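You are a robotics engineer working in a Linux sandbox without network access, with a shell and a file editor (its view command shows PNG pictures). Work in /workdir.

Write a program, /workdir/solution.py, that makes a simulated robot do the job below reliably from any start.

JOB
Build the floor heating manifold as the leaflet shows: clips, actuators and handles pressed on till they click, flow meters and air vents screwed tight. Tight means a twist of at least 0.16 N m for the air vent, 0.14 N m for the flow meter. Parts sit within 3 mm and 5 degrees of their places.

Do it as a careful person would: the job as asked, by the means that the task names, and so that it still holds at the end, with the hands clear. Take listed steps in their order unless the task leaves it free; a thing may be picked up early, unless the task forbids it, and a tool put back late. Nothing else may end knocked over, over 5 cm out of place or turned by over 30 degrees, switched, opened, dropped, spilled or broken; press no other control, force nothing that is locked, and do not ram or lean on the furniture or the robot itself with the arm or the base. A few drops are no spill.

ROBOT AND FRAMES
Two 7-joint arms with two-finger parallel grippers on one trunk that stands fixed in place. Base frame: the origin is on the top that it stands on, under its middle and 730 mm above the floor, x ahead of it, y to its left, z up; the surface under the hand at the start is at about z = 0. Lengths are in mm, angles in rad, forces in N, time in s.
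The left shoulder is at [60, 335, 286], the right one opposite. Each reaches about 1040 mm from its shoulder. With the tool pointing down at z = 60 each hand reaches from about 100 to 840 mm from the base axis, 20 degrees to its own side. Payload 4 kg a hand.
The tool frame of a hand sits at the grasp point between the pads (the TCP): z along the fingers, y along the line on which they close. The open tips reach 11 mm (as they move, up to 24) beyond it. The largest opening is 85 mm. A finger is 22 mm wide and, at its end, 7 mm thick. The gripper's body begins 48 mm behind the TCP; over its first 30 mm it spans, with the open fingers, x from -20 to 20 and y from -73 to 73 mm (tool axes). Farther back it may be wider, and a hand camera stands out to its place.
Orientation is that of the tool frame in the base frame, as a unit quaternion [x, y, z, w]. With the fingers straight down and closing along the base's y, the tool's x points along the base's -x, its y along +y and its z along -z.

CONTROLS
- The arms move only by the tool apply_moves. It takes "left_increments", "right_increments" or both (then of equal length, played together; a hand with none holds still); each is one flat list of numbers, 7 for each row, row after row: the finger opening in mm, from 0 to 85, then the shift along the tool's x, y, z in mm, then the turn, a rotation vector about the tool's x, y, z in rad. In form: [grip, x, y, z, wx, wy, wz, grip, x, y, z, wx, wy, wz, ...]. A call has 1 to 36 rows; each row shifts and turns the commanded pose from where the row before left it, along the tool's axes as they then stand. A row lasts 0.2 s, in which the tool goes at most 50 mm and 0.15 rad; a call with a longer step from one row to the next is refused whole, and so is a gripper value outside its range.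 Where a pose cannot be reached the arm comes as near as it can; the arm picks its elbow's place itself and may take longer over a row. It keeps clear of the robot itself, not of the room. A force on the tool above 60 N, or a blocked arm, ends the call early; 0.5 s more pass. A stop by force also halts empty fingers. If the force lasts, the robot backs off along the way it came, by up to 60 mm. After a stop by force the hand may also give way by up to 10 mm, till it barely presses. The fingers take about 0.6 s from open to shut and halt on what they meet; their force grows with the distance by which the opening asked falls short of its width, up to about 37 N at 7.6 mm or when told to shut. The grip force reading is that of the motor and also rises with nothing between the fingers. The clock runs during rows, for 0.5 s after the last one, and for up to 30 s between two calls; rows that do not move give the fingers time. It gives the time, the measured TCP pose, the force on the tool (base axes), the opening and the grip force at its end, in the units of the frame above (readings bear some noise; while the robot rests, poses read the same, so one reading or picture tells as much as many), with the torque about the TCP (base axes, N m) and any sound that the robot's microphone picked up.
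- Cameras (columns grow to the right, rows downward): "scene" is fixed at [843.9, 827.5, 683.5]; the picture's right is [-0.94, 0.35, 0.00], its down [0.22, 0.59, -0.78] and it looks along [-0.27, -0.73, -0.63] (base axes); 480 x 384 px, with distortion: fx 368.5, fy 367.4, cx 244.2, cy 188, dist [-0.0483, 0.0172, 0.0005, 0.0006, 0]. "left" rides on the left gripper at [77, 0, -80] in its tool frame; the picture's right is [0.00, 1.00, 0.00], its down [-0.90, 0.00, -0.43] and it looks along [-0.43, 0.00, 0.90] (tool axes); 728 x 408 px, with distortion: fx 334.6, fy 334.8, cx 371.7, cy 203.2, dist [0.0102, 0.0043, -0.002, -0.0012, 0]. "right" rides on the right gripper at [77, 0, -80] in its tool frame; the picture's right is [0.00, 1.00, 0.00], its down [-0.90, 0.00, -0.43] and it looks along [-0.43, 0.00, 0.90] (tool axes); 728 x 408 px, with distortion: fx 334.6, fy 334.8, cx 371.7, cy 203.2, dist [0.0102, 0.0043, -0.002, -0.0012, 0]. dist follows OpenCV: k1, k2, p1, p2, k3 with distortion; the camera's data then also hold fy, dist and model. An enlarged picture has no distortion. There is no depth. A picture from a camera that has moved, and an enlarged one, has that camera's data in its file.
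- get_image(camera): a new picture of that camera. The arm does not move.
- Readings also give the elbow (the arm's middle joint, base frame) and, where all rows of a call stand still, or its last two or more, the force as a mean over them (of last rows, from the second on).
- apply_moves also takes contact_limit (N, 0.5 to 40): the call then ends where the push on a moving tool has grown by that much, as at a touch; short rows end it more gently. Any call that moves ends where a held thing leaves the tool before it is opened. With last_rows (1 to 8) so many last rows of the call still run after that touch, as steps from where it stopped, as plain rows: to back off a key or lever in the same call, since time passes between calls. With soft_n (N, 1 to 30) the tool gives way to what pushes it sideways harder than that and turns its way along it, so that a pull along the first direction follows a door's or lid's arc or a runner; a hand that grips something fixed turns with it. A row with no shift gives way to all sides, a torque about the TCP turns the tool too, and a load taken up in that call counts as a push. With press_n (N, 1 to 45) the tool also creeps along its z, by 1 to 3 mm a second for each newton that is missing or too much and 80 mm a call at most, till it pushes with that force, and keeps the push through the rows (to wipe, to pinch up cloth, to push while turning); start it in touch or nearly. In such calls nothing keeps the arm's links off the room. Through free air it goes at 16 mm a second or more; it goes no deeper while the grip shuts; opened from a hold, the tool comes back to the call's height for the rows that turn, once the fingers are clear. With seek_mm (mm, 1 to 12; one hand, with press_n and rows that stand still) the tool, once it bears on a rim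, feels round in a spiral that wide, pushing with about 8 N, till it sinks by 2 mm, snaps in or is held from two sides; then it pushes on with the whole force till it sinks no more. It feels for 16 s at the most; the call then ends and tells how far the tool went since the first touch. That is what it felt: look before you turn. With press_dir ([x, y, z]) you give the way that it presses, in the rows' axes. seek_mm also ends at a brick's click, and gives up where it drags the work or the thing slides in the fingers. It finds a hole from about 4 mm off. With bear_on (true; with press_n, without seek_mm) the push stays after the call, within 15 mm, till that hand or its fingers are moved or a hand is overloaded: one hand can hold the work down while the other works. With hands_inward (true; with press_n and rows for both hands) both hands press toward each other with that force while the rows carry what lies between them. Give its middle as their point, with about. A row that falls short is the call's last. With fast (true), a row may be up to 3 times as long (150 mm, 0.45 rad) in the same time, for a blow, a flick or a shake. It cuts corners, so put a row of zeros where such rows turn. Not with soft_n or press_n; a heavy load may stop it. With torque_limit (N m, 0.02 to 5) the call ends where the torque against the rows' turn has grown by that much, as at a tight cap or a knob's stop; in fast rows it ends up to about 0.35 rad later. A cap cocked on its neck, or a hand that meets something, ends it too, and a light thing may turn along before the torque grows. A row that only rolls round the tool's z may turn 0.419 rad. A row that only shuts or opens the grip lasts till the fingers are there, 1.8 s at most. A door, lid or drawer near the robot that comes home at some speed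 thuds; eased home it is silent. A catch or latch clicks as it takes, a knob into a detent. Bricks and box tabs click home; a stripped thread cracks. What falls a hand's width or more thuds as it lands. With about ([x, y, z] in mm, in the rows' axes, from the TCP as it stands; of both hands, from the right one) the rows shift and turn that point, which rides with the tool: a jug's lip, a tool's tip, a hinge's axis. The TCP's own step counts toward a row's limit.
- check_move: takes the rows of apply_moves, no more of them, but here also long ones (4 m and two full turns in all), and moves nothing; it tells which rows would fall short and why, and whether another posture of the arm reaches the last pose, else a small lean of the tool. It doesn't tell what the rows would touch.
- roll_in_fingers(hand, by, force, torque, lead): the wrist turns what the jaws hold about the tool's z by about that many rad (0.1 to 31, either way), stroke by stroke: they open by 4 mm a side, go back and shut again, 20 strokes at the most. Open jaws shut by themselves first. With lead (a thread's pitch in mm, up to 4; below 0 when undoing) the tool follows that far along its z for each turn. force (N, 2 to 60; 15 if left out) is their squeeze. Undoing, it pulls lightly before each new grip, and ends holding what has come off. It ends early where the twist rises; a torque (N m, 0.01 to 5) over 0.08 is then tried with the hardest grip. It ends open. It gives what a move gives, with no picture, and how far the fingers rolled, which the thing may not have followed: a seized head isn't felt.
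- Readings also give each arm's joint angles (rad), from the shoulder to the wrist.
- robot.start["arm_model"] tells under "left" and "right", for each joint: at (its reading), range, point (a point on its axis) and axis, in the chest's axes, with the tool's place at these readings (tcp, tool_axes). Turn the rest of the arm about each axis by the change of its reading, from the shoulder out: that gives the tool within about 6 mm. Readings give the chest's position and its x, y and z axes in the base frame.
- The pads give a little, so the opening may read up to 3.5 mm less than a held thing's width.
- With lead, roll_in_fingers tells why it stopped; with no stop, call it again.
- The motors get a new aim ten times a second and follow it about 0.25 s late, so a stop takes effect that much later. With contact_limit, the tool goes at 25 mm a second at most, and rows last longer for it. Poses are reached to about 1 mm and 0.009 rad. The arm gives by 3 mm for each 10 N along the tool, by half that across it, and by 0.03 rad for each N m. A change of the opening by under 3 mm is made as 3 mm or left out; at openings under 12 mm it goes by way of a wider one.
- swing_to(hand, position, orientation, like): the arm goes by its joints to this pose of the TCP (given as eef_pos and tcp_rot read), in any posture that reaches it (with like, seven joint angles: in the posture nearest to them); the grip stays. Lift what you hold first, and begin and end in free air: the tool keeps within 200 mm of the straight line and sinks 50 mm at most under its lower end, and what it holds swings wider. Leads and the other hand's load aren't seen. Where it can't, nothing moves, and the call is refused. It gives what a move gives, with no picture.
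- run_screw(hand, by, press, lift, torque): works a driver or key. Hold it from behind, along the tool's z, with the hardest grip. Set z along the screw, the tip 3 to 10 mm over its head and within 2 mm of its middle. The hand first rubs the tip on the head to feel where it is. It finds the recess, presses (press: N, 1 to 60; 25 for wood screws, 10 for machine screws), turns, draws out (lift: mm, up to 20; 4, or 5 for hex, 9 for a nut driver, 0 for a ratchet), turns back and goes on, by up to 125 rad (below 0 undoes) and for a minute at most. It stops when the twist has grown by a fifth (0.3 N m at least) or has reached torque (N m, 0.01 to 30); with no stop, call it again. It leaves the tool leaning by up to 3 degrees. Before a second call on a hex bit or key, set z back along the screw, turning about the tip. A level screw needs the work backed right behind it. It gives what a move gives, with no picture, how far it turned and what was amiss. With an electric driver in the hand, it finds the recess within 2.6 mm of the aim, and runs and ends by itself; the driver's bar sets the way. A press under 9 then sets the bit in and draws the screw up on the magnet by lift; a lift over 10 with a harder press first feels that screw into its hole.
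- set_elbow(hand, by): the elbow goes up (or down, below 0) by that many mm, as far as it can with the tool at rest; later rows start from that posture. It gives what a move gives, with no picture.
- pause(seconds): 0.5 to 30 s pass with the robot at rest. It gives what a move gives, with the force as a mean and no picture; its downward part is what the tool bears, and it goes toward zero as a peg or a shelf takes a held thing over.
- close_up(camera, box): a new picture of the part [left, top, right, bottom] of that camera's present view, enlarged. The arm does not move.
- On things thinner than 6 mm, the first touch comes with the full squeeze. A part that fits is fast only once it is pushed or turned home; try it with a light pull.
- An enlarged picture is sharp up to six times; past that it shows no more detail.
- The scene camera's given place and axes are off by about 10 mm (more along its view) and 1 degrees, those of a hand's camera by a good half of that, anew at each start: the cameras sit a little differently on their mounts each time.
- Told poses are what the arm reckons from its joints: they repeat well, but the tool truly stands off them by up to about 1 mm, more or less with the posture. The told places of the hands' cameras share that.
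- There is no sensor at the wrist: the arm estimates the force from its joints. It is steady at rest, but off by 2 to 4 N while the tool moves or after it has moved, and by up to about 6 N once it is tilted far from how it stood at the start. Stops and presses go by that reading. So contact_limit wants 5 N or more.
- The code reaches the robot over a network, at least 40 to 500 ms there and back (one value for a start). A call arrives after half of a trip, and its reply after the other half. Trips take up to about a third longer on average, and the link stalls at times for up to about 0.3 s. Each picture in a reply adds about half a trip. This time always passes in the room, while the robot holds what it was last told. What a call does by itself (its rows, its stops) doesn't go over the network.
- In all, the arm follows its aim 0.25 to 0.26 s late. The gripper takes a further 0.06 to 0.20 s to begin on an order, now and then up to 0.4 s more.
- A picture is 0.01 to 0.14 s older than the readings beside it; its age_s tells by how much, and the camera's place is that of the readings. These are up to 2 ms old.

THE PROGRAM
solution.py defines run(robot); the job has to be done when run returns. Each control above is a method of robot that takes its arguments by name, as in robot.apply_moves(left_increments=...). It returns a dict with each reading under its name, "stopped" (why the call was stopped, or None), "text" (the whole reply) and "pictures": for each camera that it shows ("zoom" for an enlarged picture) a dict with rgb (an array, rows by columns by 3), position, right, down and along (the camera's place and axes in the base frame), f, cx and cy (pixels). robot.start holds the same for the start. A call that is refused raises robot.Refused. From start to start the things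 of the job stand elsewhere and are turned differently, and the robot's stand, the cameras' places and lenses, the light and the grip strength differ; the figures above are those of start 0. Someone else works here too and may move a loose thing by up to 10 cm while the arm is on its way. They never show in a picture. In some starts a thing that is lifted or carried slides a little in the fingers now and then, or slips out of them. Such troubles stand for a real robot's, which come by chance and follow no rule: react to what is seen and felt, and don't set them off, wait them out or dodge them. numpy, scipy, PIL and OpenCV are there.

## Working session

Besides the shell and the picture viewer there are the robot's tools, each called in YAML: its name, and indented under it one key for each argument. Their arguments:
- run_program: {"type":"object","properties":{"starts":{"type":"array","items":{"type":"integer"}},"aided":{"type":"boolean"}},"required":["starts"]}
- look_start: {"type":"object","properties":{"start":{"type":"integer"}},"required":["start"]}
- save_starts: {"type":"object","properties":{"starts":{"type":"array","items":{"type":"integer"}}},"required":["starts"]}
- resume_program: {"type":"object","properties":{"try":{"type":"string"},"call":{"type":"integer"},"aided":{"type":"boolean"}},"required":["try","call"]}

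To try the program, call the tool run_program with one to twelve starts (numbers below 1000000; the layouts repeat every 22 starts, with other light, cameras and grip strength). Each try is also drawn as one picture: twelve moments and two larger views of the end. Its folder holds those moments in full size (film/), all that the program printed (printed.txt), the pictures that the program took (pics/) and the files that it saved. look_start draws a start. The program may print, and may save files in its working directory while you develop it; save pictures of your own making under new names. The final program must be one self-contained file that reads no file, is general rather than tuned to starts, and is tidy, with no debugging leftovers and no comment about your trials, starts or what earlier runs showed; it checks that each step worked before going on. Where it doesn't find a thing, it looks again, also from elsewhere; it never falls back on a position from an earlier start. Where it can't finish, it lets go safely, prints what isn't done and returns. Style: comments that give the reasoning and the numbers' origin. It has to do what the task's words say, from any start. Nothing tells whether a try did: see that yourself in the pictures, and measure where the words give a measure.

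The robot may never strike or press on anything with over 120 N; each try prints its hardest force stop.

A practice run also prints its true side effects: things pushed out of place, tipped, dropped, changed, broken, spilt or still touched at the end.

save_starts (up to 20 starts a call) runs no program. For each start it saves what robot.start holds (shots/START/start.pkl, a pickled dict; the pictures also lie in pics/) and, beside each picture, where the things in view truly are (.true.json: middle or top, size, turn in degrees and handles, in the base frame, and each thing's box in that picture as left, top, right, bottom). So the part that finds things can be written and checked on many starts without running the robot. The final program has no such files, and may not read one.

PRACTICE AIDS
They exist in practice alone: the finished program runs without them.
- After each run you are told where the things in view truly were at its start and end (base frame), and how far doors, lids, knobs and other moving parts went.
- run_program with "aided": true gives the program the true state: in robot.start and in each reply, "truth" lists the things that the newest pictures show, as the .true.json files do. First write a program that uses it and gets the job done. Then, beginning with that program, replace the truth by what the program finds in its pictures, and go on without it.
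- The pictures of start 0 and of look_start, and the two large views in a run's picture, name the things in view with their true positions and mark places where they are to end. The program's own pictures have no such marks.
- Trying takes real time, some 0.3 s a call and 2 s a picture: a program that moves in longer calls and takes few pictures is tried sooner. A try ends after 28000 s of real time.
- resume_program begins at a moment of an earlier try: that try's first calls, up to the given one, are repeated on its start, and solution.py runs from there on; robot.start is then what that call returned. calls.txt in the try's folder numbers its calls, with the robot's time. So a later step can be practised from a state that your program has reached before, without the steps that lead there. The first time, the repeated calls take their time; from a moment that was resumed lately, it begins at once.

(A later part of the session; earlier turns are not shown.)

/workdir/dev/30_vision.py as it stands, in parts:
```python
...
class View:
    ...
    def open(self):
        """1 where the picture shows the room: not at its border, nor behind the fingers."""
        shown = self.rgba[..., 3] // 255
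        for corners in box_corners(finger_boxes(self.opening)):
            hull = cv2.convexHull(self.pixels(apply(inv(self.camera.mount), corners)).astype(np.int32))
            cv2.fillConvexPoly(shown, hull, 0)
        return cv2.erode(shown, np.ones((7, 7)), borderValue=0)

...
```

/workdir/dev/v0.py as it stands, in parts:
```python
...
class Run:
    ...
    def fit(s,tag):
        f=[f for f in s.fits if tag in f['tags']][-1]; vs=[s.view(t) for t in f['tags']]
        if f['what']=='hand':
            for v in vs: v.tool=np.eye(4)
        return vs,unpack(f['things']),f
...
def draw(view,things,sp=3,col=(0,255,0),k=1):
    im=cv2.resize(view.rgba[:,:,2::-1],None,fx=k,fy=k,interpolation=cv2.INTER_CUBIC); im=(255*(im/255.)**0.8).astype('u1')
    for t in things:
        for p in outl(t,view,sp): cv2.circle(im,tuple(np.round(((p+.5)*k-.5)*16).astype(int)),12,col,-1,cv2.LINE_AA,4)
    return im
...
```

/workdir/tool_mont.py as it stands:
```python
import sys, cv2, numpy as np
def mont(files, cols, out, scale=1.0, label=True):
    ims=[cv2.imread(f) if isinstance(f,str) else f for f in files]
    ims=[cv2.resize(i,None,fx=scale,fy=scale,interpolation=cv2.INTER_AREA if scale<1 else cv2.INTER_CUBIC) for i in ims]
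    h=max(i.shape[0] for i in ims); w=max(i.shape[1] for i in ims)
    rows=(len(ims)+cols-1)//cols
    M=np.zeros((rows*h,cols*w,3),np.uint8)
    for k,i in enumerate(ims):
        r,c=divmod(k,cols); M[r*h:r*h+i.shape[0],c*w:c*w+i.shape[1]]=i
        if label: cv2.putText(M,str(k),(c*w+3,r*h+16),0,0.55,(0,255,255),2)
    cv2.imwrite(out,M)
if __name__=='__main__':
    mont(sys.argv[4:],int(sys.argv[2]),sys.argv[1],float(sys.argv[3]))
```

run_program:
  starts: [10,11,12,13,14,15,16,17,18,19]
  aided: true

```text
start 10: the program ran to its end; ended at 287 s after 109 calls; force stops 0; side effects: none; picture: runs/020_start10/film.png
truly, at the start (base frame, mm): flow bar middle [582.0, -60.0, 52.0], turned 90.0 degrees; dial thermometer middle [642.0, 283.0, 36.0], turned 90.0 degrees; return bar middle [648.0, -60.0, 52.0], turned 90.0 degrees; dial thermometer middle [642.0, 213.0, 36.0], turned 90.0 degrees; saddle clip middle [628.0, -341.0, 24.0], turned 41.0 degrees; saddle clip middle [540.0, -345.0, 24.0], turned -24.0 degrees; saddle clip middle [568.0, -397.0, 29.0], turned 90.0 degrees; saddle clip middle [688.0, -372.0, 24.0], turned 11.0 degrees; flow meter middle [363.0, 211.0, 26.0], turned 157.0 degrees; flow meter middle [556.0, 357.0, 26.0], turned 76.0 degrees; flow meter middle [670.0, 351.0, 25.0], turned -170.0 degrees; flow meter middle [504.0, 282.0, 26.0], turned 157.0 degrees; air vent middle [432.0, 205.0, 30.0], turned -1.0 degrees; air vent middle [412.0, 325.0, 30.0], turned 46.0 degrees; loop actuator middle [485.0, -322.0, 40.0], turned 90.0 degrees; loop actuator middle [485.0, -402.0, 40.0], turned 90.0 degrees
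truly, at the end (base frame, mm): flow bar middle [590.0, -60.0, 56.0], turned 90.0 degrees; dial thermometer middle [642.0, 283.0, 36.0], turned 90.0 degrees; return bar middle [648.0, -60.0, 52.0], turned 90.0 degrees; dial thermometer middle [642.0, 213.0, 36.0], turned 90.0 degrees; saddle clip middle [628.0, -341.0, 24.0], turned 40.0 degrees; saddle clip middle [540.0, -345.0, 24.0], turned -24.0 degrees; saddle clip middle [568.0, -397.0, 29.0], turned 90.0 degrees; saddle clip middle [688.0, -372.0, 24.0], turned 11.0 degrees; flow meter middle [363.0, 211.0, 26.0], turned 157.0 degrees; flow meter middle [556.0, 357.0, 26.0], turned 76.0 degrees; flow meter middle [670.0, 351.0, 25.0], turned -170.0 degrees; flow meter middle [504.0, 282.0, 26.0], turned 157.0 degrees; air vent middle [432.0, 205.0, 30.0], turned -1.0 degrees; air vent middle [412.0, 325.0, 30.0], turned 46.0 degrees; loop actuator middle [485.0, -322.0, 40.0], turned 90.0 degrees; loop actuator middle [485.0, -402.0, 40.0], turned 90.0 degrees

start 11: the program ran to its end; ended at 355 s after 136 calls; force stops 0; side effects: none; picture: runs/020_start11/film.png
truly, at the start (base frame, mm): flow bar middle [582.0, 40.0, 52.0], turned 90.0 degrees; dial thermometer middle [642.0, 383.0, 36.0], turned 90.0 degrees; return bar middle [648.0, 40.0, 52.0], turned 90.0 degrees; dial thermometer middle [642.0, 313.0, 36.0], turned 90.0 degrees; saddle clip middle [552.0, -245.0, 24.0], turned 146.0 degrees; saddle clip middle [692.0, -370.0, 17.0], turned -51.0 degrees; saddle clip middle [558.0, -318.0, 24.0], turned -179.0 degrees; saddle clip middle [592.0, -400.0, 17.0], turned -79.0 degrees; flow meter middle [386.0, 470.0, 21.0], turned 124.0 degrees; flow meter middle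 [385.0, 423.0, 26.0], turned 49.0 degrees; flow meter middle [261.0, 347.0, 11.0], turned 161.0 degrees; flow meter middle [492.0, 445.0, 26.0], turned 136.0 degrees; air vent middle [528.0, 328.0, 30.0], turned -140.0 degrees; air vent middle [534.0, 391.0, 30.0], turned 119.0 degrees; loop actuator middle [500.0, -354.0, 34.0], turned -180.0 degrees; loop actuator middle [484.0, -269.0, 34.0], turned 170.0 degrees
truly, at the end (base frame, mm): flow bar middle [542.0, 39.0, 50.0], turned 90.0 degrees; dial thermometer middle [641.0, 382.0, 36.0], turned 90.0 degrees; return bar middle [646.0, 39.0, 52.0], turned 90.0 degrees; dial thermometer middle [641.0, 312.0, 36.0], turned 90.0 degrees; saddle clip middle [550.0, -246.0, 24.0], turned 147.0 degrees; saddle clip middle [690.0, -370.0, 17.0], turned -49.0 degrees; saddle clip middle [556.0, -319.0, 24.0], turned -179.0 degrees; saddle clip middle [591.0, -402.0, 17.0], turned -77.0 degrees; flow meter middle [384.0, 470.0, 21.0], turned 127.0 degrees; flow meter middle [384.0, 423.0, 26.0], turned 50.0 degrees; flow meter middle [261.0, 347.0, 11.0], turned 161.0 degrees; flow meter middle [491.0, 444.0, 26.0], turned 136.0 degrees; air vent middle [527.0, 327.0, 30.0], turned -140.0 degrees; air vent middle [533.0, 390.0, 30.0], turned 119.0 degrees; loop actuator middle [498.0, -355.0, 34.0], turned 180.0 degrees; loop actuator middle [482.0, -270.0, 34.0], turned 171.0 degrees

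start 12: the program ran to its end; ended at 416 s after 166 calls; force stops 0; side effects: none; picture: runs/020_start12/film.png
truly, at the start (base frame, mm): flow bar middle [582.0, -60.0, 52.0], turned 90.0 degrees; dial thermometer middle [642.0, 283.0, 36.0], turned 90.0 degrees; return bar middle [648.0, -60.0, 52.0], turned 90.0 degrees; dial thermometer middle [642.0, 213.0, 36.0], turned 90.0 degrees; saddle clip middle [568.0, -297.0, 29.0], turned 90.0 degrees; saddle clip middle [602.0, -358.0, 24.0], turned 98.0 degrees; saddle clip middle [572.0, -492.0, 17.0], turned -63.0 degrees; saddle clip middle [674.0, -500.0, 9.0], turned -54.0 degrees; flow meter middle [427.0, 211.0, 26.0], turned -101.0 degrees; flow meter middle [548.0, 327.0, 26.0], turned 96.0 degrees; flow meter middle [625.0, 167.0, 26.0], turned -137.0 degrees; flow meter middle [520.0, 395.0, 11.0], turned 88.0 degrees; air vent middle [483.0, 222.0, 30.0], turned -12.0 degrees; air vent middle [365.0, 323.0, 30.0], turned 9.0 degrees; loop actuator middle [503.0, -460.0, 34.0], turned -13.0 degrees; loop actuator middle [426.0, -231.0, 34.0], turned -70.0 degrees
truly, at the end (base frame, mm): flow bar middle [543.0, -60.0, 50.0], turned 90.0 degrees; dial thermometer middle [642.0, 282.0, 36.0], turned 90.0 degrees; return bar middle [647.0, -60.0, 52.0], turned 90.0 degrees; dial thermometer middle [642.0, 212.0, 36.0], turned 90.0 degrees; saddle clip middle [567.0, -298.0, 29.0], turned 90.0 degrees; saddle clip middle [601.0, -359.0, 24.0], turned 99.0 degrees; saddle clip middle [571.0, -492.0, 17.0], turned -61.0 degrees; saddle clip middle [674.0, -500.0, 9.0], turned -54.0 degrees; flow meter middle [426.0, 211.0, 26.0], turned -101.0 degrees; flow meter middle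 [548.0, 326.0, 26.0], turned 96.0 degrees; flow meter middle [625.0, 166.0, 26.0], turned -138.0 degrees; flow meter middle [520.0, 395.0, 11.0], turned 88.0 degrees; air vent middle [483.0, 221.0, 30.0], turned -12.0 degrees; air vent middle [365.0, 323.0, 30.0], turned 9.0 degrees; loop actuator middle [502.0, -461.0, 34.0], turned -14.0 degrees; loop actuator middle [412.0, -412.0, 40.0], turned -77.0 degrees

start 13: the program ran to its end; ended at 375 s after 134 calls; force stops 0; side effects: none; picture: runs/020_start13/film.png
truly, at the start (base frame, mm): flow bar middle [582.0, -60.0, 52.0], turned 90.0 degrees; dial thermometer middle [642.0, 283.0, 36.0], turned 90.0 degrees; return bar middle [648.0, -60.0, 52.0], turned 90.0 degrees; dial thermometer middle [642.0, 213.0, 36.0], turned 90.0 degrees; saddle clip middle [568.0, -297.0, 29.0], turned 90.0 degrees; saddle clip middle [570.0, -421.0, 24.0], turned 63.0 degrees; saddle clip middle [677.0, -336.0, 24.0], turned -160.0 degrees; saddle clip middle [558.0, -493.0, 19.0], turned -72.0 degrees; flow meter middle [397.0, 177.0, 26.0], turned -135.0 degrees; flow meter middle [388.0, 230.0, 26.0], turned 12.0 degrees; flow meter middle [423.0, 433.0, 11.0], turned -90.0 degrees; flow meter middle [428.0, 319.0, 26.0], turned 127.0 degrees; air vent middle [556.0, 160.0, 30.0], turned 168.0 degrees; air vent middle [615.0, 337.0, 30.0], turned -36.0 degrees; loop actuator middle [448.0, -251.0, 34.0], turned 149.0 degrees; loop actuator middle [511.0, -432.0, 34.0], turned -36.0 degrees
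truly, at the end (base frame, mm): flow bar middle [466.0, -55.0, 36.0], turned 90.0 degrees; dial thermometer middle [642.0, 283.0, 36.0], turned 90.0 degrees; return bar middle [648.0, -60.0, 52.0], turned 90.0 degrees; dial thermometer middle [642.0, 213.0, 36.0], turned 90.0 degrees; saddle clip middle [568.0, -297.0, 29.0], turned 90.0 degrees; saddle clip middle [570.0, -421.0, 24.0], turned 66.0 degrees; saddle clip middle [677.0, -336.0, 24.0], turned -163.0 degrees; saddle clip middle [558.0, -493.0, 19.0], turned -72.0 degrees; flow meter middle [397.0, 177.0, 26.0], turned -135.0 degrees; flow meter middle [388.0, 230.0, 26.0], turned 12.0 degrees; flow meter middle [423.0, 433.0, 11.0], turned -90.0 degrees; flow meter middle [428.0, 319.0, 26.0], turned 127.0 degrees; air vent middle [556.0, 160.0, 30.0], turned 168.0 degrees; air vent middle [615.0, 337.0, 30.0], turned -36.0 degrees; loop actuator middle [414.0, -431.0, 40.0], turned -93.0 degrees; loop actuator middle [511.0, -432.0, 34.0], turned -36.0 degrees

start 14: the program ran to its end; ended at 298 s after 126 calls; force stops 0; side effects: none; picture: runs/020_start14/film.png
truly, at the start (base frame, mm): flow bar middle [582.0, 41.0, 52.0], turned 90.0 degrees; dial thermometer middle [642.0, 383.0, 36.0], turned 90.0 degrees; return bar middle [648.0, 41.0, 52.0], turned 90.0 degrees; dial thermometer middle [642.0, 313.0, 36.0], turned 90.0 degrees; saddle clip middle [642.0, -395.0, 18.0], turned -75.0 degrees; saddle clip middle [568.0, -247.0, 29.0], turned 90.0 degrees; saddle clip middle [552.0, -317.0, 24.0], turned -142.0 degrees; saddle clip middle [556.0, -394.0, 18.0], turned -83.0 degrees; flow meter middle [508.0, 299.0, 26.0], turned 177.0 degrees; flow meter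 middle [587.0, 395.0, 26.0], turned 98.0 degrees; flow meter middle [444.0, 314.0, 26.0], turned 140.0 degrees; flow meter middle [392.0, 361.0, 26.0], turned -155.0 degrees; air vent middle [590.0, 303.0, 30.0], turned -173.0 degrees; air vent middle [505.0, 458.0, 30.0], turned -77.0 degrees; loop actuator middle [273.0, -228.0, 19.0], turned -6.0 degrees; loop actuator middle [490.0, -196.0, 34.0], turned -86.0 degrees
truly, at the end (base frame, mm): flow bar middle [406.0, 41.0, 63.0], turned 90.0 degrees; dial thermometer middle [642.0, 383.0, 36.0], turned 90.0 degrees; return bar middle [501.0, 41.0, 63.0], turned 90.0 degrees; dial thermometer middle [642.0, 313.0, 36.0], turned 90.0 degrees; saddle clip middle [645.0, -396.0, 19.0], turned -45.0 degrees; saddle clip middle [568.0, -247.0, 29.0], turned 90.0 degrees; saddle clip middle [552.0, -317.0, 24.0], turned -147.0 degrees; saddle clip middle [556.0, -394.0, 18.0], turned -83.0 degrees; flow meter middle [508.0, 299.0, 26.0], turned 176.0 degrees; flow meter middle [587.0, 395.0, 26.0], turned 98.0 degrees; flow meter middle [444.0, 314.0, 26.0], turned 140.0 degrees; flow meter middle [392.0, 360.0, 26.0], turned -155.0 degrees; air vent middle [590.0, 303.0, 30.0], turned -173.0 degrees; air vent middle [505.0, 458.0, 30.0], turned -77.0 degrees; loop actuator middle [273.0, -228.0, 19.0], turned -6.0 degrees; loop actuator middle [490.0, -196.0, 34.0], turned -86.0 degrees

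start 15: the program ran to its end; ended at 319 s after 141 calls; force stops 0; side effects: none; picture: runs/020_start15/film.png
truly, at the start (base frame, mm): flow bar middle [582.0, -60.0, 52.0], turned 90.0 degrees; dial thermometer middle [642.0, 283.0, 36.0], turned 90.0 degrees; return bar middle [648.0, -60.0, 52.0], turned 90.0 degrees; dial thermometer middle [642.0, 213.0, 36.0], turned 90.0 degrees; saddle clip middle [576.0, -349.0, 24.0], turned 51.0 degrees; saddle clip middle [682.0, -462.0, 24.0], turned -29.0 degrees; saddle clip middle [667.0, -404.0, 24.0], turned -26.0 degrees; saddle clip middle [530.0, -433.0, 24.0], turned 79.0 degrees; flow meter middle [427.0, 410.0, 11.0], turned -58.0 degrees; flow meter middle [376.0, 337.0, 26.0], turned -78.0 degrees; flow meter middle [562.0, 187.0, 26.0], turned -145.0 degrees; flow meter middle [461.0, 390.0, 11.0], turned -21.0 degrees; air vent middle [462.0, 182.0, 30.0], turned -139.0 degrees; air vent middle [655.0, 346.0, 30.0], turned 164.0 degrees; loop actuator middle [491.0, -384.0, 34.0], turned -69.0 degrees; loop actuator middle [391.0, -602.0, 19.0], turned -92.0 degrees
truly, at the end (base frame, mm): flow bar middle [406.0, -60.0, 63.0], turned 90.0 degrees; dial thermometer middle [642.0, 283.0, 36.0], turned 90.0 degrees; return bar middle [501.0, -60.0, 63.0], turned 90.0 degrees; dial thermometer middle [642.0, 213.0, 36.0], turned 90.0 degrees; saddle clip middle [576.0, -349.0, 24.0], turned 59.0 degrees; saddle clip middle [682.0, -462.0, 24.0], turned -29.0 degrees; saddle clip middle [667.0, -404.0, 24.0], turned -29.0 degrees; saddle clip middle [530.0, -433.0, 24.0], turned 89.0 degrees; flow meter middle [427.0, 410.0, 11.0], turned -58.0 degrees; flow meter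 middle [376.0, 337.0, 26.0], turned -78.0 degrees; flow meter middle [561.0, 187.0, 26.0], turned -145.0 degrees; flow meter middle [461.0, 390.0, 11.0], turned -21.0 degrees; air vent middle [462.0, 182.0, 30.0], turned -139.0 degrees; air vent middle [655.0, 346.0, 30.0], turned 164.0 degrees; loop actuator middle [491.0, -384.0, 34.0], turned -69.0 degrees; loop actuator middle [391.0, -602.0, 19.0], turned -92.0 degrees

start 16: the program ran to its end; ended at 422 s after 166 calls; force stops 0; side effects: none; picture: runs/020_start16/film.png
truly, at the start (base frame, mm): flow bar middle [532.0, -10.0, 52.0], turned 90.0 degrees; dial thermometer middle [592.0, 333.0, 36.0], turned 90.0 degrees; return bar middle [598.0, -10.0, 52.0], turned 90.0 degrees; dial thermometer middle [592.0, 263.0, 36.0], turned 90.0 degrees; saddle clip middle [518.0, -247.0, 29.0], turned 90.0 degrees; saddle clip middle [518.0, -297.0, 29.0], turned 90.0 degrees; saddle clip middle [546.0, -387.0, 24.0], turned -35.0 degrees; saddle clip middle [478.0, -409.0, 24.0], turned -111.0 degrees; flow meter middle [336.0, 233.0, 26.0], turned -115.0 degrees; flow meter middle [436.0, 402.0, 26.0], turned 114.0 degrees; flow meter middle [318.0, 446.0, 11.0], turned 98.0 degrees; flow meter middle [591.0, 386.0, 26.0], turned 156.0 degrees; air vent middle [512.0, 240.0, 30.0], turned 147.0 degrees; air vent middle [491.0, 357.0, 30.0], turned 57.0 degrees; loop actuator middle [360.0, -211.0, 34.0], turned -171.0 degrees; loop actuator middle [380.0, -284.0, 34.0], turned -110.0 degrees
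truly, at the end (base frame, mm): flow bar middle [356.0, -10.0, 63.0], turned 90.0 degrees; dial thermometer middle [592.0, 333.0, 36.0], turned 90.0 degrees; return bar middle [452.0, -9.0, 63.0], turned 90.0 degrees; dial thermometer middle [592.0, 263.0, 36.0], turned 90.0 degrees; saddle clip middle [518.0, -247.0, 29.0], turned 90.0 degrees; saddle clip middle [518.0, -297.0, 29.0], turned 90.0 degrees; saddle clip middle [546.0, -387.0, 24.0], turned -41.0 degrees; saddle clip middle [478.0, -409.0, 24.0], turned -115.0 degrees; flow meter middle [336.0, 233.0, 26.0], turned -115.0 degrees; flow meter middle [436.0, 402.0, 26.0], turned 114.0 degrees; flow meter middle [318.0, 446.0, 11.0], turned 98.0 degrees; flow meter middle [591.0, 386.0, 26.0], turned 156.0 degrees; air vent middle [512.0, 240.0, 30.0], turned 147.0 degrees; air vent middle [491.0, 357.0, 30.0], turned 57.0 degrees; loop actuator middle [445.0, -521.0, 25.0], turned -134.0 degrees; loop actuator middle [380.0, -284.0, 34.0], turned -110.0 degrees

start 17: the program ran to its end; ended at 421 s after 186 calls; force stops 0; side effects: none; picture: runs/020_start17/film.png
truly, at the start (base frame, mm): flow bar middle [582.0, -10.0, 52.0], turned 90.0 degrees; dial thermometer middle [642.0, 333.0, 36.0], turned 90.0 degrees; return bar middle [648.0, -10.0, 52.0], turned 90.0 degrees; dial thermometer middle [642.0, 263.0, 36.0], turned 90.0 degrees; saddle clip middle [568.0, -247.0, 29.0], turned 90.0 degrees; saddle clip middle [546.0, -302.0, 24.0], turned -177.0 degrees; saddle clip middle [536.0, -447.0, 18.0], turned -77.0 degrees; saddle clip middle [567.0, -360.0, 24.0], turned 75.0 degrees; flow meter middle [368.0, 222.0, 26.0], turned 57.0 degrees; flow meter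 middle [398.0, 313.0, 26.0], turned -13.0 degrees; flow meter middle [468.0, 254.0, 26.0], turned -174.0 degrees; flow meter middle [416.0, 368.0, 26.0], turned -172.0 degrees; air vent middle [569.0, 229.0, 30.0], turned 38.0 degrees; air vent middle [528.0, 408.0, 30.0], turned -27.0 degrees; loop actuator middle [463.0, -242.0, 34.0], turned -76.0 degrees; loop actuator middle [438.0, -427.0, 34.0], turned 20.0 degrees
truly, at the end (base frame, mm): flow bar middle [406.0, -9.0, 63.0], turned 90.0 degrees; dial thermometer middle [642.0, 333.0, 36.0], turned 90.0 degrees; return bar middle [502.0, -10.0, 63.0], turned 90.0 degrees; dial thermometer middle [642.0, 263.0, 36.0], turned 90.0 degrees; saddle clip middle [568.0, -247.0, 29.0], turned 90.0 degrees; saddle clip middle [546.0, -302.0, 24.0], turned -177.0 degrees; saddle clip middle [536.0, -447.0, 18.0], turned -77.0 degrees; saddle clip middle [567.0, -360.0, 24.0], turned 85.0 degrees; flow meter middle [556.0, 314.0, 43.0], turned 122.0 degrees; flow meter middle [398.0, 313.0, 26.0], turned -13.0 degrees; flow meter middle [468.0, 254.0, 26.0], turned -174.0 degrees; flow meter middle [416.0, 368.0, 26.0], turned -173.0 degrees; air vent middle [569.0, 229.0, 30.0], turned 38.0 degrees; air vent middle [528.0, 408.0, 30.0], turned -22.0 degrees; loop actuator middle [275.0, -322.0, 25.0], turned 66.0 degrees; loop actuator middle [438.0, -427.0, 34.0], turned 20.0 degrees

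start 18: the program ran to its end; ended at 450 s after 184 calls; force stops 0; side effects: none; picture: runs/020_start18/film.png
truly, at the start (base frame, mm): flow bar middle [582.0, -60.0, 52.0], turned 90.0 degrees; dial thermometer middle [642.0, 283.0, 36.0], turned 90.0 degrees; return bar middle [648.0, -60.0, 52.0], turned 90.0 degrees; dial thermometer middle [642.0, 213.0, 36.0], turned 90.0 degrees; saddle clip middle [580.0, -300.0, 24.0], turned 26.0 degrees; saddle clip middle [531.0, -343.0, 24.0], turned 2.0 degrees; saddle clip middle [586.0, -393.0, 24.0], turned -53.0 degrees; saddle clip middle [638.0, -343.0, 24.0], turned -11.0 degrees; flow meter middle [551.0, 202.0, 26.0], turned 63.0 degrees; flow meter middle [485.0, 431.0, 11.0], turned -49.0 degrees; flow meter middle [536.0, 139.0, 26.0], turned -100.0 degrees; flow meter middle [588.0, 306.0, 26.0], turned -129.0 degrees; air vent middle [457.0, 151.0, 30.0], turned -27.0 degrees; air vent middle [502.0, 263.0, 30.0], turned -62.0 degrees; loop actuator middle [462.0, -519.0, 19.0], turned -72.0 degrees; loop actuator middle [409.0, -250.0, 34.0], turned -159.0 degrees
truly, at the end (base frame, mm): flow bar middle [406.0, -60.0, 63.0], turned 90.0 degrees; dial thermometer middle [642.0, 283.0, 36.0], turned 90.0 degrees; return bar middle [502.0, -60.0, 63.0], turned 90.0 degrees; dial thermometer middle [642.0, 213.0, 36.0], turned 90.0 degrees; saddle clip middle [580.0, -300.0, 24.0], turned 32.0 degrees; saddle clip middle [531.0, -343.0, 24.0], turned 3.0 degrees; saddle clip middle [586.0, -393.0, 24.0], turned -63.0 degrees; saddle clip middle [638.0, -343.0, 24.0], turned -13.0 degrees; flow meter middle [551.0, 202.0, 26.0], turned 63.0 degrees; flow meter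 middle [485.0, 431.0, 11.0], turned -49.0 degrees; flow meter middle [431.0, 328.0, 26.0], turned -97.0 degrees; flow meter middle [588.0, 306.0, 26.0], turned -130.0 degrees; air vent middle [411.0, 248.0, 40.0], turned 82.0 degrees; air vent middle [502.0, 263.0, 30.0], turned -62.0 degrees; loop actuator middle [462.0, -519.0, 19.0], turned -72.0 degrees; loop actuator middle [457.0, -412.0, 40.0], turned -145.0 degrees

start 19: the program ran to its end; ended at 289 s after 123 calls; force stops 0; side effects: none; picture: runs/020_start19/film.png
truly, at the start (base frame, mm): flow bar middle [582.0, 40.0, 52.0], turned 90.0 degrees; dial thermometer middle [642.0, 383.0, 36.0], turned 90.0 degrees; return bar middle [648.0, 40.0, 52.0], turned 90.0 degrees; dial thermometer middle [642.0, 313.0, 36.0], turned 90.0 degrees; saddle clip middle [688.0, -225.0, 21.0], turned 21.0 degrees; saddle clip middle [585.0, -200.0, 24.0], turned 75.0 degrees; saddle clip middle [684.0, -394.0, 18.0], turned -90.0 degrees; saddle clip middle [568.0, -347.0, 29.0], turned 90.0 degrees; flow meter middle [531.0, 260.0, 26.0], turned -123.0 degrees; flow meter middle [555.0, 490.0, 11.0], turned 104.0 degrees; flow meter middle [438.0, 291.0, 26.0], turned 148.0 degrees; flow meter middle [435.0, 348.0, 26.0], turned 67.0 degrees; air vent middle [404.0, 478.0, 21.0], turned 91.0 degrees; air vent middle [409.0, 412.0, 30.0], turned -4.0 degrees; loop actuator middle [485.0, -222.0, 40.0], turned 90.0 degrees; loop actuator middle [506.0, -318.0, 34.0], turned 93.0 degrees
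truly, at the end (base frame, mm): flow bar middle [406.0, 41.0, 63.0], turned 90.0 degrees; dial thermometer middle [642.0, 383.0, 36.0], turned 90.0 degrees; return bar middle [502.0, 41.0, 63.0], turned 90.0 degrees; dial thermometer middle [642.0, 313.0, 36.0], turned 90.0 degrees; saddle clip middle [688.0, -225.0, 21.0], turned 21.0 degrees; saddle clip middle [585.0, -200.0, 24.0], turned 85.0 degrees; saddle clip middle [684.0, -394.0, 18.0], turned -90.0 degrees; saddle clip middle [568.0, -347.0, 29.0], turned 90.0 degrees; flow meter middle [537.0, 329.0, 26.0], turned -93.0 degrees; flow meter middle [555.0, 490.0, 11.0], turned 104.0 degrees; flow meter middle [438.0, 291.0, 26.0], turned 149.0 degrees; flow meter middle [435.0, 348.0, 26.0], turned 67.0 degrees; air vent middle [402.0, 478.0, 21.0], turned 103.0 degrees; air vent middle [409.0, 412.0, 30.0], turned -4.0 degrees; loop actuator middle [485.0, -222.0, 40.0], turned 90.0 degrees; loop actuator middle [506.0, -318.0, 34.0], turned 93.0 degrees
```

```bash
cd /workdir; for s in 10 11 12 13 14 15 16 17 18 19; do echo "--- $s"; awk '/^== .*bar red/{p=1} p' runs/020_start$s/log.txt | grep -E 'DROP|^!!|find_bar|take .*bar|^== end|File|Error' | sed -e 's/  */ /g; s/ (cpu.*//; s/; the commanded.*//' | cut -c1-150 | awk 'NR<=16'; done
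```

```text
--- 10
 take r flow bar[ -28.5 -128.1 52. ] t0 q0.59 w30/60 c3.1 lean -17 z 54.8
 DROP at 3 [ -28. -110.7 93. ]
!! #77 flow bar: the flow bar slipped out of the fingers
 #87 find_bar flow bar[ -28.7 -136.2 56.3] t61 q0.55 [61.2 -0.1 0.1]
!! #87 flow bar: there is no way to take the flow bar
 #97 find_bar flow bar[ -28.6 -136.2 56. ] t61 q0.52 [61.8 -0.1 0.1]
!! #97 flow bar: there is no way to take the flow bar
 #107 find_bar flow bar[ -28.7 -136.2 56.1] t62 q0.53 [62. -0.1 0. ]
!! #107 flow bar: there is no way to take the flow bar
!! #107 GAVE UP flow bar: gave up
== end #109 cpu 51 pics 40 {'apply_moves': 439, 'sim': 286, 'get_image': 55, 'close_up': 4} 381 MB
--- 11
 take r flow bar[ -28.6 -128.1 52.1] t0 q0.53 w30/60 c3.1 lean 17 z 54.8
 DROP at 6 [-28.3 -94.7 93.5]
!! #79 flow bar: the flow bar has shifted in the fingers
 #91 find_bar flow bar[-29.1 -89.8 49.8] t10 q0.57 [-10.3 -0. -0. ]
 take r flow bar[-29.1 -89.8 49.8] t10 q0.57 w30/52 c1.1 lean 0 z 45.7
!! #97 flow bar: a move fell short
 #109 find_bar flow bar[-29.1 -89.8 49.8] t9 q0.58 [-9.9 -0.1 -0.1]
 take r flow bar[-29.1 -89.8 49.8] t9 q0.58 w30/52 c1.1 lean 0 z 45.8
!! #114 flow bar: a move fell short
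 #126 find_bar flow bar[-29.1 -89.7 49.6] t9 q0.58 [-9.8 -0.1 -0.1]
 take r flow bar[-29.1 -89.7 49.6] t9 q0.58 w30/52 c1.1 lean 0 z 45.6
!! #131 flow bar: a move fell short
!! #131 GAVE UP flow bar: gave up
== end #136 cpu 54 pics 43 {'apply_moves': 618, 'sim': 354, 'get_image': 51, 'close_up': 9} 382 MB
--- 12
 take r flow bar[ -28.7 -128. 51.9] t0 q0.53 w30/60 c3.1 lean -17 z 54.7
 DROP at 9 [-27.8 -78.4 92.9]
!! #101 flow bar: the flow bar has shifted in the fingers
 #113 find_bar flow bar[-28.4 -90.1 49.9] t10 q0.57 [-10.9 -0. 0.1]
 take r flow bar[-28.4 -90.1 49.9] t10 q0.57 w30/52 c1.2 lean 0 z 45.8
!! #119 flow bar: a move fell short
 #135 find_bar flow bar[-29.1 -89.4 50.1] t10 q0.53 [-10.3 -0. 0. ]
 take r flow bar[-29.1 -89.4 50.1] t10 q0.53 w30/52 c1.2 lean 0 z 46.0
!! #140 flow bar: a move fell short
 #153 find_bar flow bar[-28.6 -89.5 49.9] t9 q0.55 [-9.4 0.1 0. ]
 take r flow bar[-28.6 -89.5 49.9] t9 q0.55 w30/52 c1.1 lean 0 z 45.8
!! #158 flow bar: a move fell short
!! #158 GAVE UP flow bar: gave up
== end #166 cpu 55 pics 48 {'apply_moves': 669, 'sim': 416, 'get_image': 51, 'close_up': 11, 'swing_to': 11} 387 MB
--- 13
 take r flow bar[ -28.7 -128. 52. ] t0 q0.55 w30/60 c3.1 lean -17 z 54.8
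 DROP at 12 [-28.9 -63.8 90.5]
!! #101 flow bar: a move was stopped: stopped in row 19 (right hand): the force on the tool changed by as much as was asked
 #113 find_bar flow bar[-23.7 -12.8 35.9] t88 q0.50 [88.8 -0.1 0.5]
!! #113 flow bar: there is no way to take the flow bar
 #123 find_bar flow bar[-23.6 -12.7 35.2] t89 q0.54 [89.4 -0.2 0.5]
!! #123 flow bar: there is no way to take the flow bar
 #132 find_bar flow bar[-23.9 -12.7 36.1] t89 q0.55 [89.6 -0. 0.5]
!! #132 flow bar: there is no way to take the flow bar
!! #132 GAVE UP flow bar: gave up
== end #134 cpu 60 pics 45 {'apply_moves': 620, 'sim': 375, 'get_image': 60, 'close_up': 11, 'swing_to': 3} 384 MB
--- 14
 take r flow bar[ -28.6 -128.1 52. ] t0 q0.53 w30/60 c3.1 lean -17 z 54.8
 DROP at 15 [-28.3 -47.6 93.4]
!! #80 flow bar: a move was stopped: stopped in row 4 (right hand): the force on the tool changed by as much as was asked
 #92 find_bar flow bar[-29.2 -47.4 62.7] t0 q0.55 [-0.6 -0.1 -0.1]
 take r flow bar[-29.2 -47.4 62.7] t0 q0.55 w30/52 c0.5 lean 0 z 58.7
 take r return bar[ -28.7 -194.4 51.9] t0 q0.50 w30/52 c0.5 lean 0 z 47.8
 DROP at 28 [-27.1 -71.6 83.7]
== end #126 cpu 54 pics 38 {'apply_moves': 542, 'sim': 298, 'get_image': 37, 'close_up': 9} 382 MB
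--- 15
 take l flow bar[ -28.5 -128.1 52.1] t0 q0.56 w30/60 c3.1 lean 17 z 54.9
 DROP at 18 [-28.5 -32.3 93.6]
!! #77 flow bar: a move was stopped: stopped in row 13 (left hand): the force on the tool changed by as much as was asked
 #89 find_bar flow bar[-27.2 10.2 52.8] t0 q0.60 [-0.9 -0. 0.1]
 take l flow bar[-27.2 10.3 52.8] t0 q0.60 w30/52 c0.5 lean 0 z 48.8
 take l return bar[ -28.6 -194.4 52.2] t0 q0.54 w30/52 c0.5 lean 0 z 48.1
 DROP at 1 [ -26.8 -190.3 85.2]
!! #113 return bar: the return bar has shifted in the fingers
 #125 find_bar return bar[ -28.1 -127.8 52. ] t0 q0.60 [-0. -0. -0.1]
 take l return bar[ -28.1 -127.8 52. ] t0 q0.60 w30/52 c0.5 lean 0 z 48.0
== end #141 cpu 52 pics 43 {'apply_moves': 545, 'sim': 319, 'get_image': 37, 'close_up': 10} 383 MB
--- 16
 take r flow bar[ -28.5 -128.3 51.7] t0 q0.49 w30/60 c3.1 lean -17 z 54.4
 DROP at 21 [-28.5 -15.5 89.8]
!! #100 flow bar: the flow bar has shifted in the fingers
 #112 find_bar flow bar[-27.2 -11.1 52.8] t0 q0.57 [-0.7 -0.1 -1.1]
 take r flow bar[-27.2 -11.1 52.8] t0 q0.57 w30/52 c0.5 lean 0 z 48.8
 take r return bar[ -28.7 -194.5 51.6] t0 q0.49 w30/52 c0.5 lean 0 z 47.5
 DROP at 4 [ -29.4 -176.5 83.4]
!! #137 return bar: a move was stopped: stopped in row 15 (right hand): the force on the tool changed by as much as was asked
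 #150 find_bar return bar[ -28.5 -126.9 51.7] t0 q0.56 [0.3 0.1 0. ]
 take r return bar[ -28.5 -126.9 51.7] t0 q0.56 w30/52 c0.5 lean 0 z 47.7
== end #166 cpu 60 pics 48 {'apply_moves': 694, 'sim': 421, 'get_image': 50, 'close_up': 15} 383 MB
--- 17
 take l flow bar[ -28.5 -128.2 52.1] t0 q0.56 w30/60 c3.1 lean -17 z 54.8
 DROP at 24 [-28.6 0.3 85.7]
!! #121 flow bar: the flow bar has shifted in the fingers
 #133 find_bar flow bar[-30.4 12.1 53.1] t0 q0.57 [-0.7 -0. -0. ]
 take l flow bar[-30.4 12.1 53.1] t0 q0.57 w30/52 c0.5 lean 0 z 49.1
 take l return bar[ -28.6 -194.6 52. ] t0 q0.52 w30/52 c0.5 lean 0 z 48.0
 DROP at 7 [ -28.3 -162.2 83.5]
!! #157 return bar: a move was stopped: stopped in row 5 (left hand): the force on the tool changed by as much as was asked
 #169 find_bar return bar[ -29.9 -159.9 53.7] t41 q0.57 [-41.6 -0.1 -0.1]
 take l return bar[ -29.9 -159.9 53.7] t41 q0.57 w30/82 c2.4 lean -8 z 49.9
== end #186 cpu 59 pics 53 {'apply_moves': 719, 'sim': 420, 'get_image': 47, 'close_up': 14, 'swing_to': 9} 395 MB
--- 18
 take r flow bar[ -28.2 -128.1 52. ] t0 q0.53 w30/60 c3.1 lean -17 z 54.8
 DROP at 27 [-27.4 16.1 91.7]
!! #116 flow bar: the flow bar has shifted in the fingers
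!! #117 flow bar: the flow bar has shifted in the fingers
 #129 find_bar flow bar[-27.7 12.3 52.9] t0 q0.57 [-0.7 -0.1 -0.3]
 take r flow bar[-27.7 12.3 52.9] t0 q0.57 w30/52 c0.5 lean 0 z 48.8
 take r return bar[ -27.9 -194.1 52.1] t0 q0.47 w30/52 c0.5 lean 0 z 48.0
 DROP at 10 [ -28.1 -149.9 85.8]
!! #154 return bar: the return bar has shifted in the fingers
 #167 find_bar return bar[ -28.4 -161.4 52.9] t45 q0.60 [46. 0.1 -0.3]
 take r return bar[ -28.4 -161.4 52.9] t45 q0.60 w30/82 c2.6 lean 11 z 49.3
== end #184 cpu 61 pics 53 {'apply_moves': 727, 'sim': 449, 'get_image': 51, 'close_up': 16} 391 MB
--- 19
 take l flow bar[ -28.6 -128.1 51.9] t0 q0.54 w30/60 c3.1 lean 17 z 54.7
 DROP at 30 [-26.9 25.8 92.4]
 take l return bar[ -28.7 -194.1 51.8] t0 q0.51 w30/52 c0.5 lean 0 z 47.8
!! #94 return bar: a move was stopped: stopped in row 12 (left hand): the force on the tool changed by as much as was asked
 #106 find_bar return bar[ -27.7 -159.6 53.2] t40 q0.55 [-40.9 -0.1 -0.1]
 take l return bar[ -27.7 -159.6 53.2] t40 q0.55 w30/82 c2.4 lean -8 z 49.4
== end #123 cpu 57 pics 38 {'apply_moves': 502, 'sim': 289, 'get_image': 35, 'close_up': 8} 383 MB
```

```bash
cd /workdir; for s in 11 19; do awk '/^== .*bar red/{p=1} p' runs/020_start$s/log.txt | sed -e 's/  */ /g; s/ (cpu.*//; s/; the commanded.*//' | cut -c1-210 | awk 'NR<=27' | grep -v ' hand .* q0.[0-3]'; echo; done; sed -n '90,99p' runs/020_start11/calls.txt | tr '\n' ';'
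```

```text
== #70 bar red
 take r flow bar[ -28.6 -128.1 52.1] t0 q0.53 w30/60 c3.1 lean 17 z 54.8
 #73 see flow bar q0.61 [-0.3 0.6 0.1] [ 0. 0.1 -0. ]
 #75 apply r {} [ -28.6 -126.6 56. ] F [1. 1. 1.6] Mz 0.09 w 35.8 
 #77 apply r {'contact_limit': 15} [-28.3 -94.7 93.5] F [ 2.3 0.3 -6.1] Mz 0.04 w 29.4 
 DROP at 6 [-28.3 -94.7 93.5]
 #79 apply r {'contact_limit': 15} [-27.3 -75.5 88.7] F [1.7 2.3 1.3] Mz -0.13 w 23.0 STOP
!! #79 flow bar: the flow bar has shifted in the fingers
 #80 apply r {'contact_limit': 8} [-27. -76. 88.4] F [-0.1 1.1 1.1] Mz -0.02 w 23.0 STOP
== #83 bar red
 #91 find_bar flow bar[-29.1 -89.8 49.8] t10 q0.57 [-10.3 -0. -0. ]
 take r flow bar[-29.1 -89.8 49.8] t10 q0.57 w30/52 c1.1 lean 0 z 45.7
 #94 see flow bar q0.50 [0.4 0. 0.5] [-0. 0. -0.1]
 #96 apply r {} [-28.7 -90.4 45.9] F [ 0.8 -1.4 0.1] Mz -0.07 w 33.3 
!! #97 flow bar: a move fell short
 #98 apply r {'contact_limit': 8} [-28.9 -90.3 46.6] F [ 1. -1.7 -0.2] Mz -0.08 w 33.3 STOP
== #101 bar red
 #109 find_bar flow bar[-29.1 -89.8 49.8] t9 q0.58 [-9.9 -0.1 -0.1]
 take r flow bar[-29.1 -89.8 49.8] t9 q0.58 w30/52 c1.1 lean 0 z 45.8
 #111 see flow bar q0.51 [0.1 0.2 0.3] [-0. 0. 0.]
 #113 apply r {} [-27.8 -90.2 45.8] F [-1.3 -0.6 0.6] Mz 0.00 w 33.3 
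!! #114 flow bar: a move fell short
 #115 apply r {'contact_limit': 8} [-27.8 -90. 46.6] F [ 0.8 -1.6 0.3] Mz -0.04 w 33.3 STOP
== #118 bar red
 #126 find_bar flow bar[-29.1 -89.7 49.6] t9 q0.58 [-9.8 -0.1 -0.1]
 take r flow bar[-29.1 -89.7 49.6] t9 q0.58 w30/52 c1.1 lean 0 z 45.6
 #128 see flow bar q0.50 [0.2 0.1 0.4] [-0. 0. -0.]

== #68 bar red
 take l flow bar[ -28.6 -128.1 51.9] t0 q0.54 w30/60 c3.1 lean 17 z 54.7
 #71 see flow bar q0.42 [-0.6 0.4 0. ] [ 0. -0. -0.9]
 #74 apply l {} [ -28.7 -126.9 56.3] F [-1.6 0.4 2.3] Mz -0.19 w 36.1 
 #76 apply l {'contact_limit': 15} [-26.9 25.8 92.4] F [ 8.5 2.5 -6.4] Mz 0.69 w 29.9 
 DROP at 30 [-26.9 25.8 92.4]
 #78 apply l {'contact_limit': 15} [-27.5 47.8 91.5] F [-0.7 0.5 0.4] Mz -0.09 w 29.9 
 #80 hand flow bar q0.45 [-0.8 0.4 1.7] [ 0.1 -1.4 0. ]
 #82 apply l {'contact_limit': 8} [-27.7 48.3 76.9] F [-0.6 0.6 -2.3] Mz -0.20 w 29.9 STOP
 #87 see flow bar q0.56 [0.3 0.7 0. ] [ 0. -0. 0.1]
== #87 bar blue
 take l return bar[ -28.7 -194.1 51.8] t0 q0.51 w30/52 c0.5 lean 0 z 47.8
 #90 see return bar q0.53 [-0.4 0.6 0.2] [ 0.1 -0. 0.1]
 #92 apply l {} [ -28.1 -192.8 49.3] F [-1.3 2.5 1.2] Mz -0.12 w 29.7 
 #94 apply l {'contact_limit': 15} [ -28.4 -158.6 89.6] F [-3.3 0.7 1.2] Mz -0.29 w 28.1 STOP
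!! #94 return bar: a move was stopped: stopped in row 12 (left hand): the force on the tool changed by as much as was asked
 #95 apply l {'contact_limit': 8} [ -28.4 -158.6 89.6] F [-3.5 1. 2.4] Mz -0.28 w 28.1 STOP
== #98 bar blue
 #106 find_bar return bar[ -27.7 -159.6 53.2] t40 q0.55 [-40.9 -0.1 -0.1]
 take l return bar[ -27.7 -159.6 53.2] t40 q0.55 w30/82 c2.4 lean -8 z 49.4
 #109 see return bar q0.47 [-0.4 0.4 -0.2] [0.1 0.1 0. ]
 #111 apply l {} [ -28.4 -162.2 52.7] F [-1.3 1.1 3.5] Mz -0.19 w 31.3 
 #113 apply l {'contact_limit': 15} [-28.1 -48.3 86.4] F [ 0.2 -0.6 -5.8] Mz -0.26 w 29.7 
 #115 hand return bar q0.41 [ 0.8 0.3 -2.4] [ 0.5 0.7 -0.3]

90 237.0 s apply_moves;91 237.3 s get_image;92 240.3 s apply_moves;93 246.3 s apply_moves;94 246.6 s close_up;95 250.6 s apply_moves;96 252.0 s apply_moves;97 254.6 s apply_moves;98 259.1 s apply_moves;99 260.3 s apply_moves;
```

```bash
cd /workdir; cat > dev/t14.py <<'E'
exec(open('dev/v0.py').read())
ims=[]
for s,tag in ((10,87),(11,91),(13,113),(17,169)):
    r=Run('020_start%d'%s); vs,ts,f=r.fit(tag)
    ims+=[draw(v,ts,3)[:, 100:640] for v in (vs[0],vs[1],vs[2])]
mont(ims,3,'v/m1.png',0.8)
E
python3 dev/t14.py
```

```text
(no output)
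```

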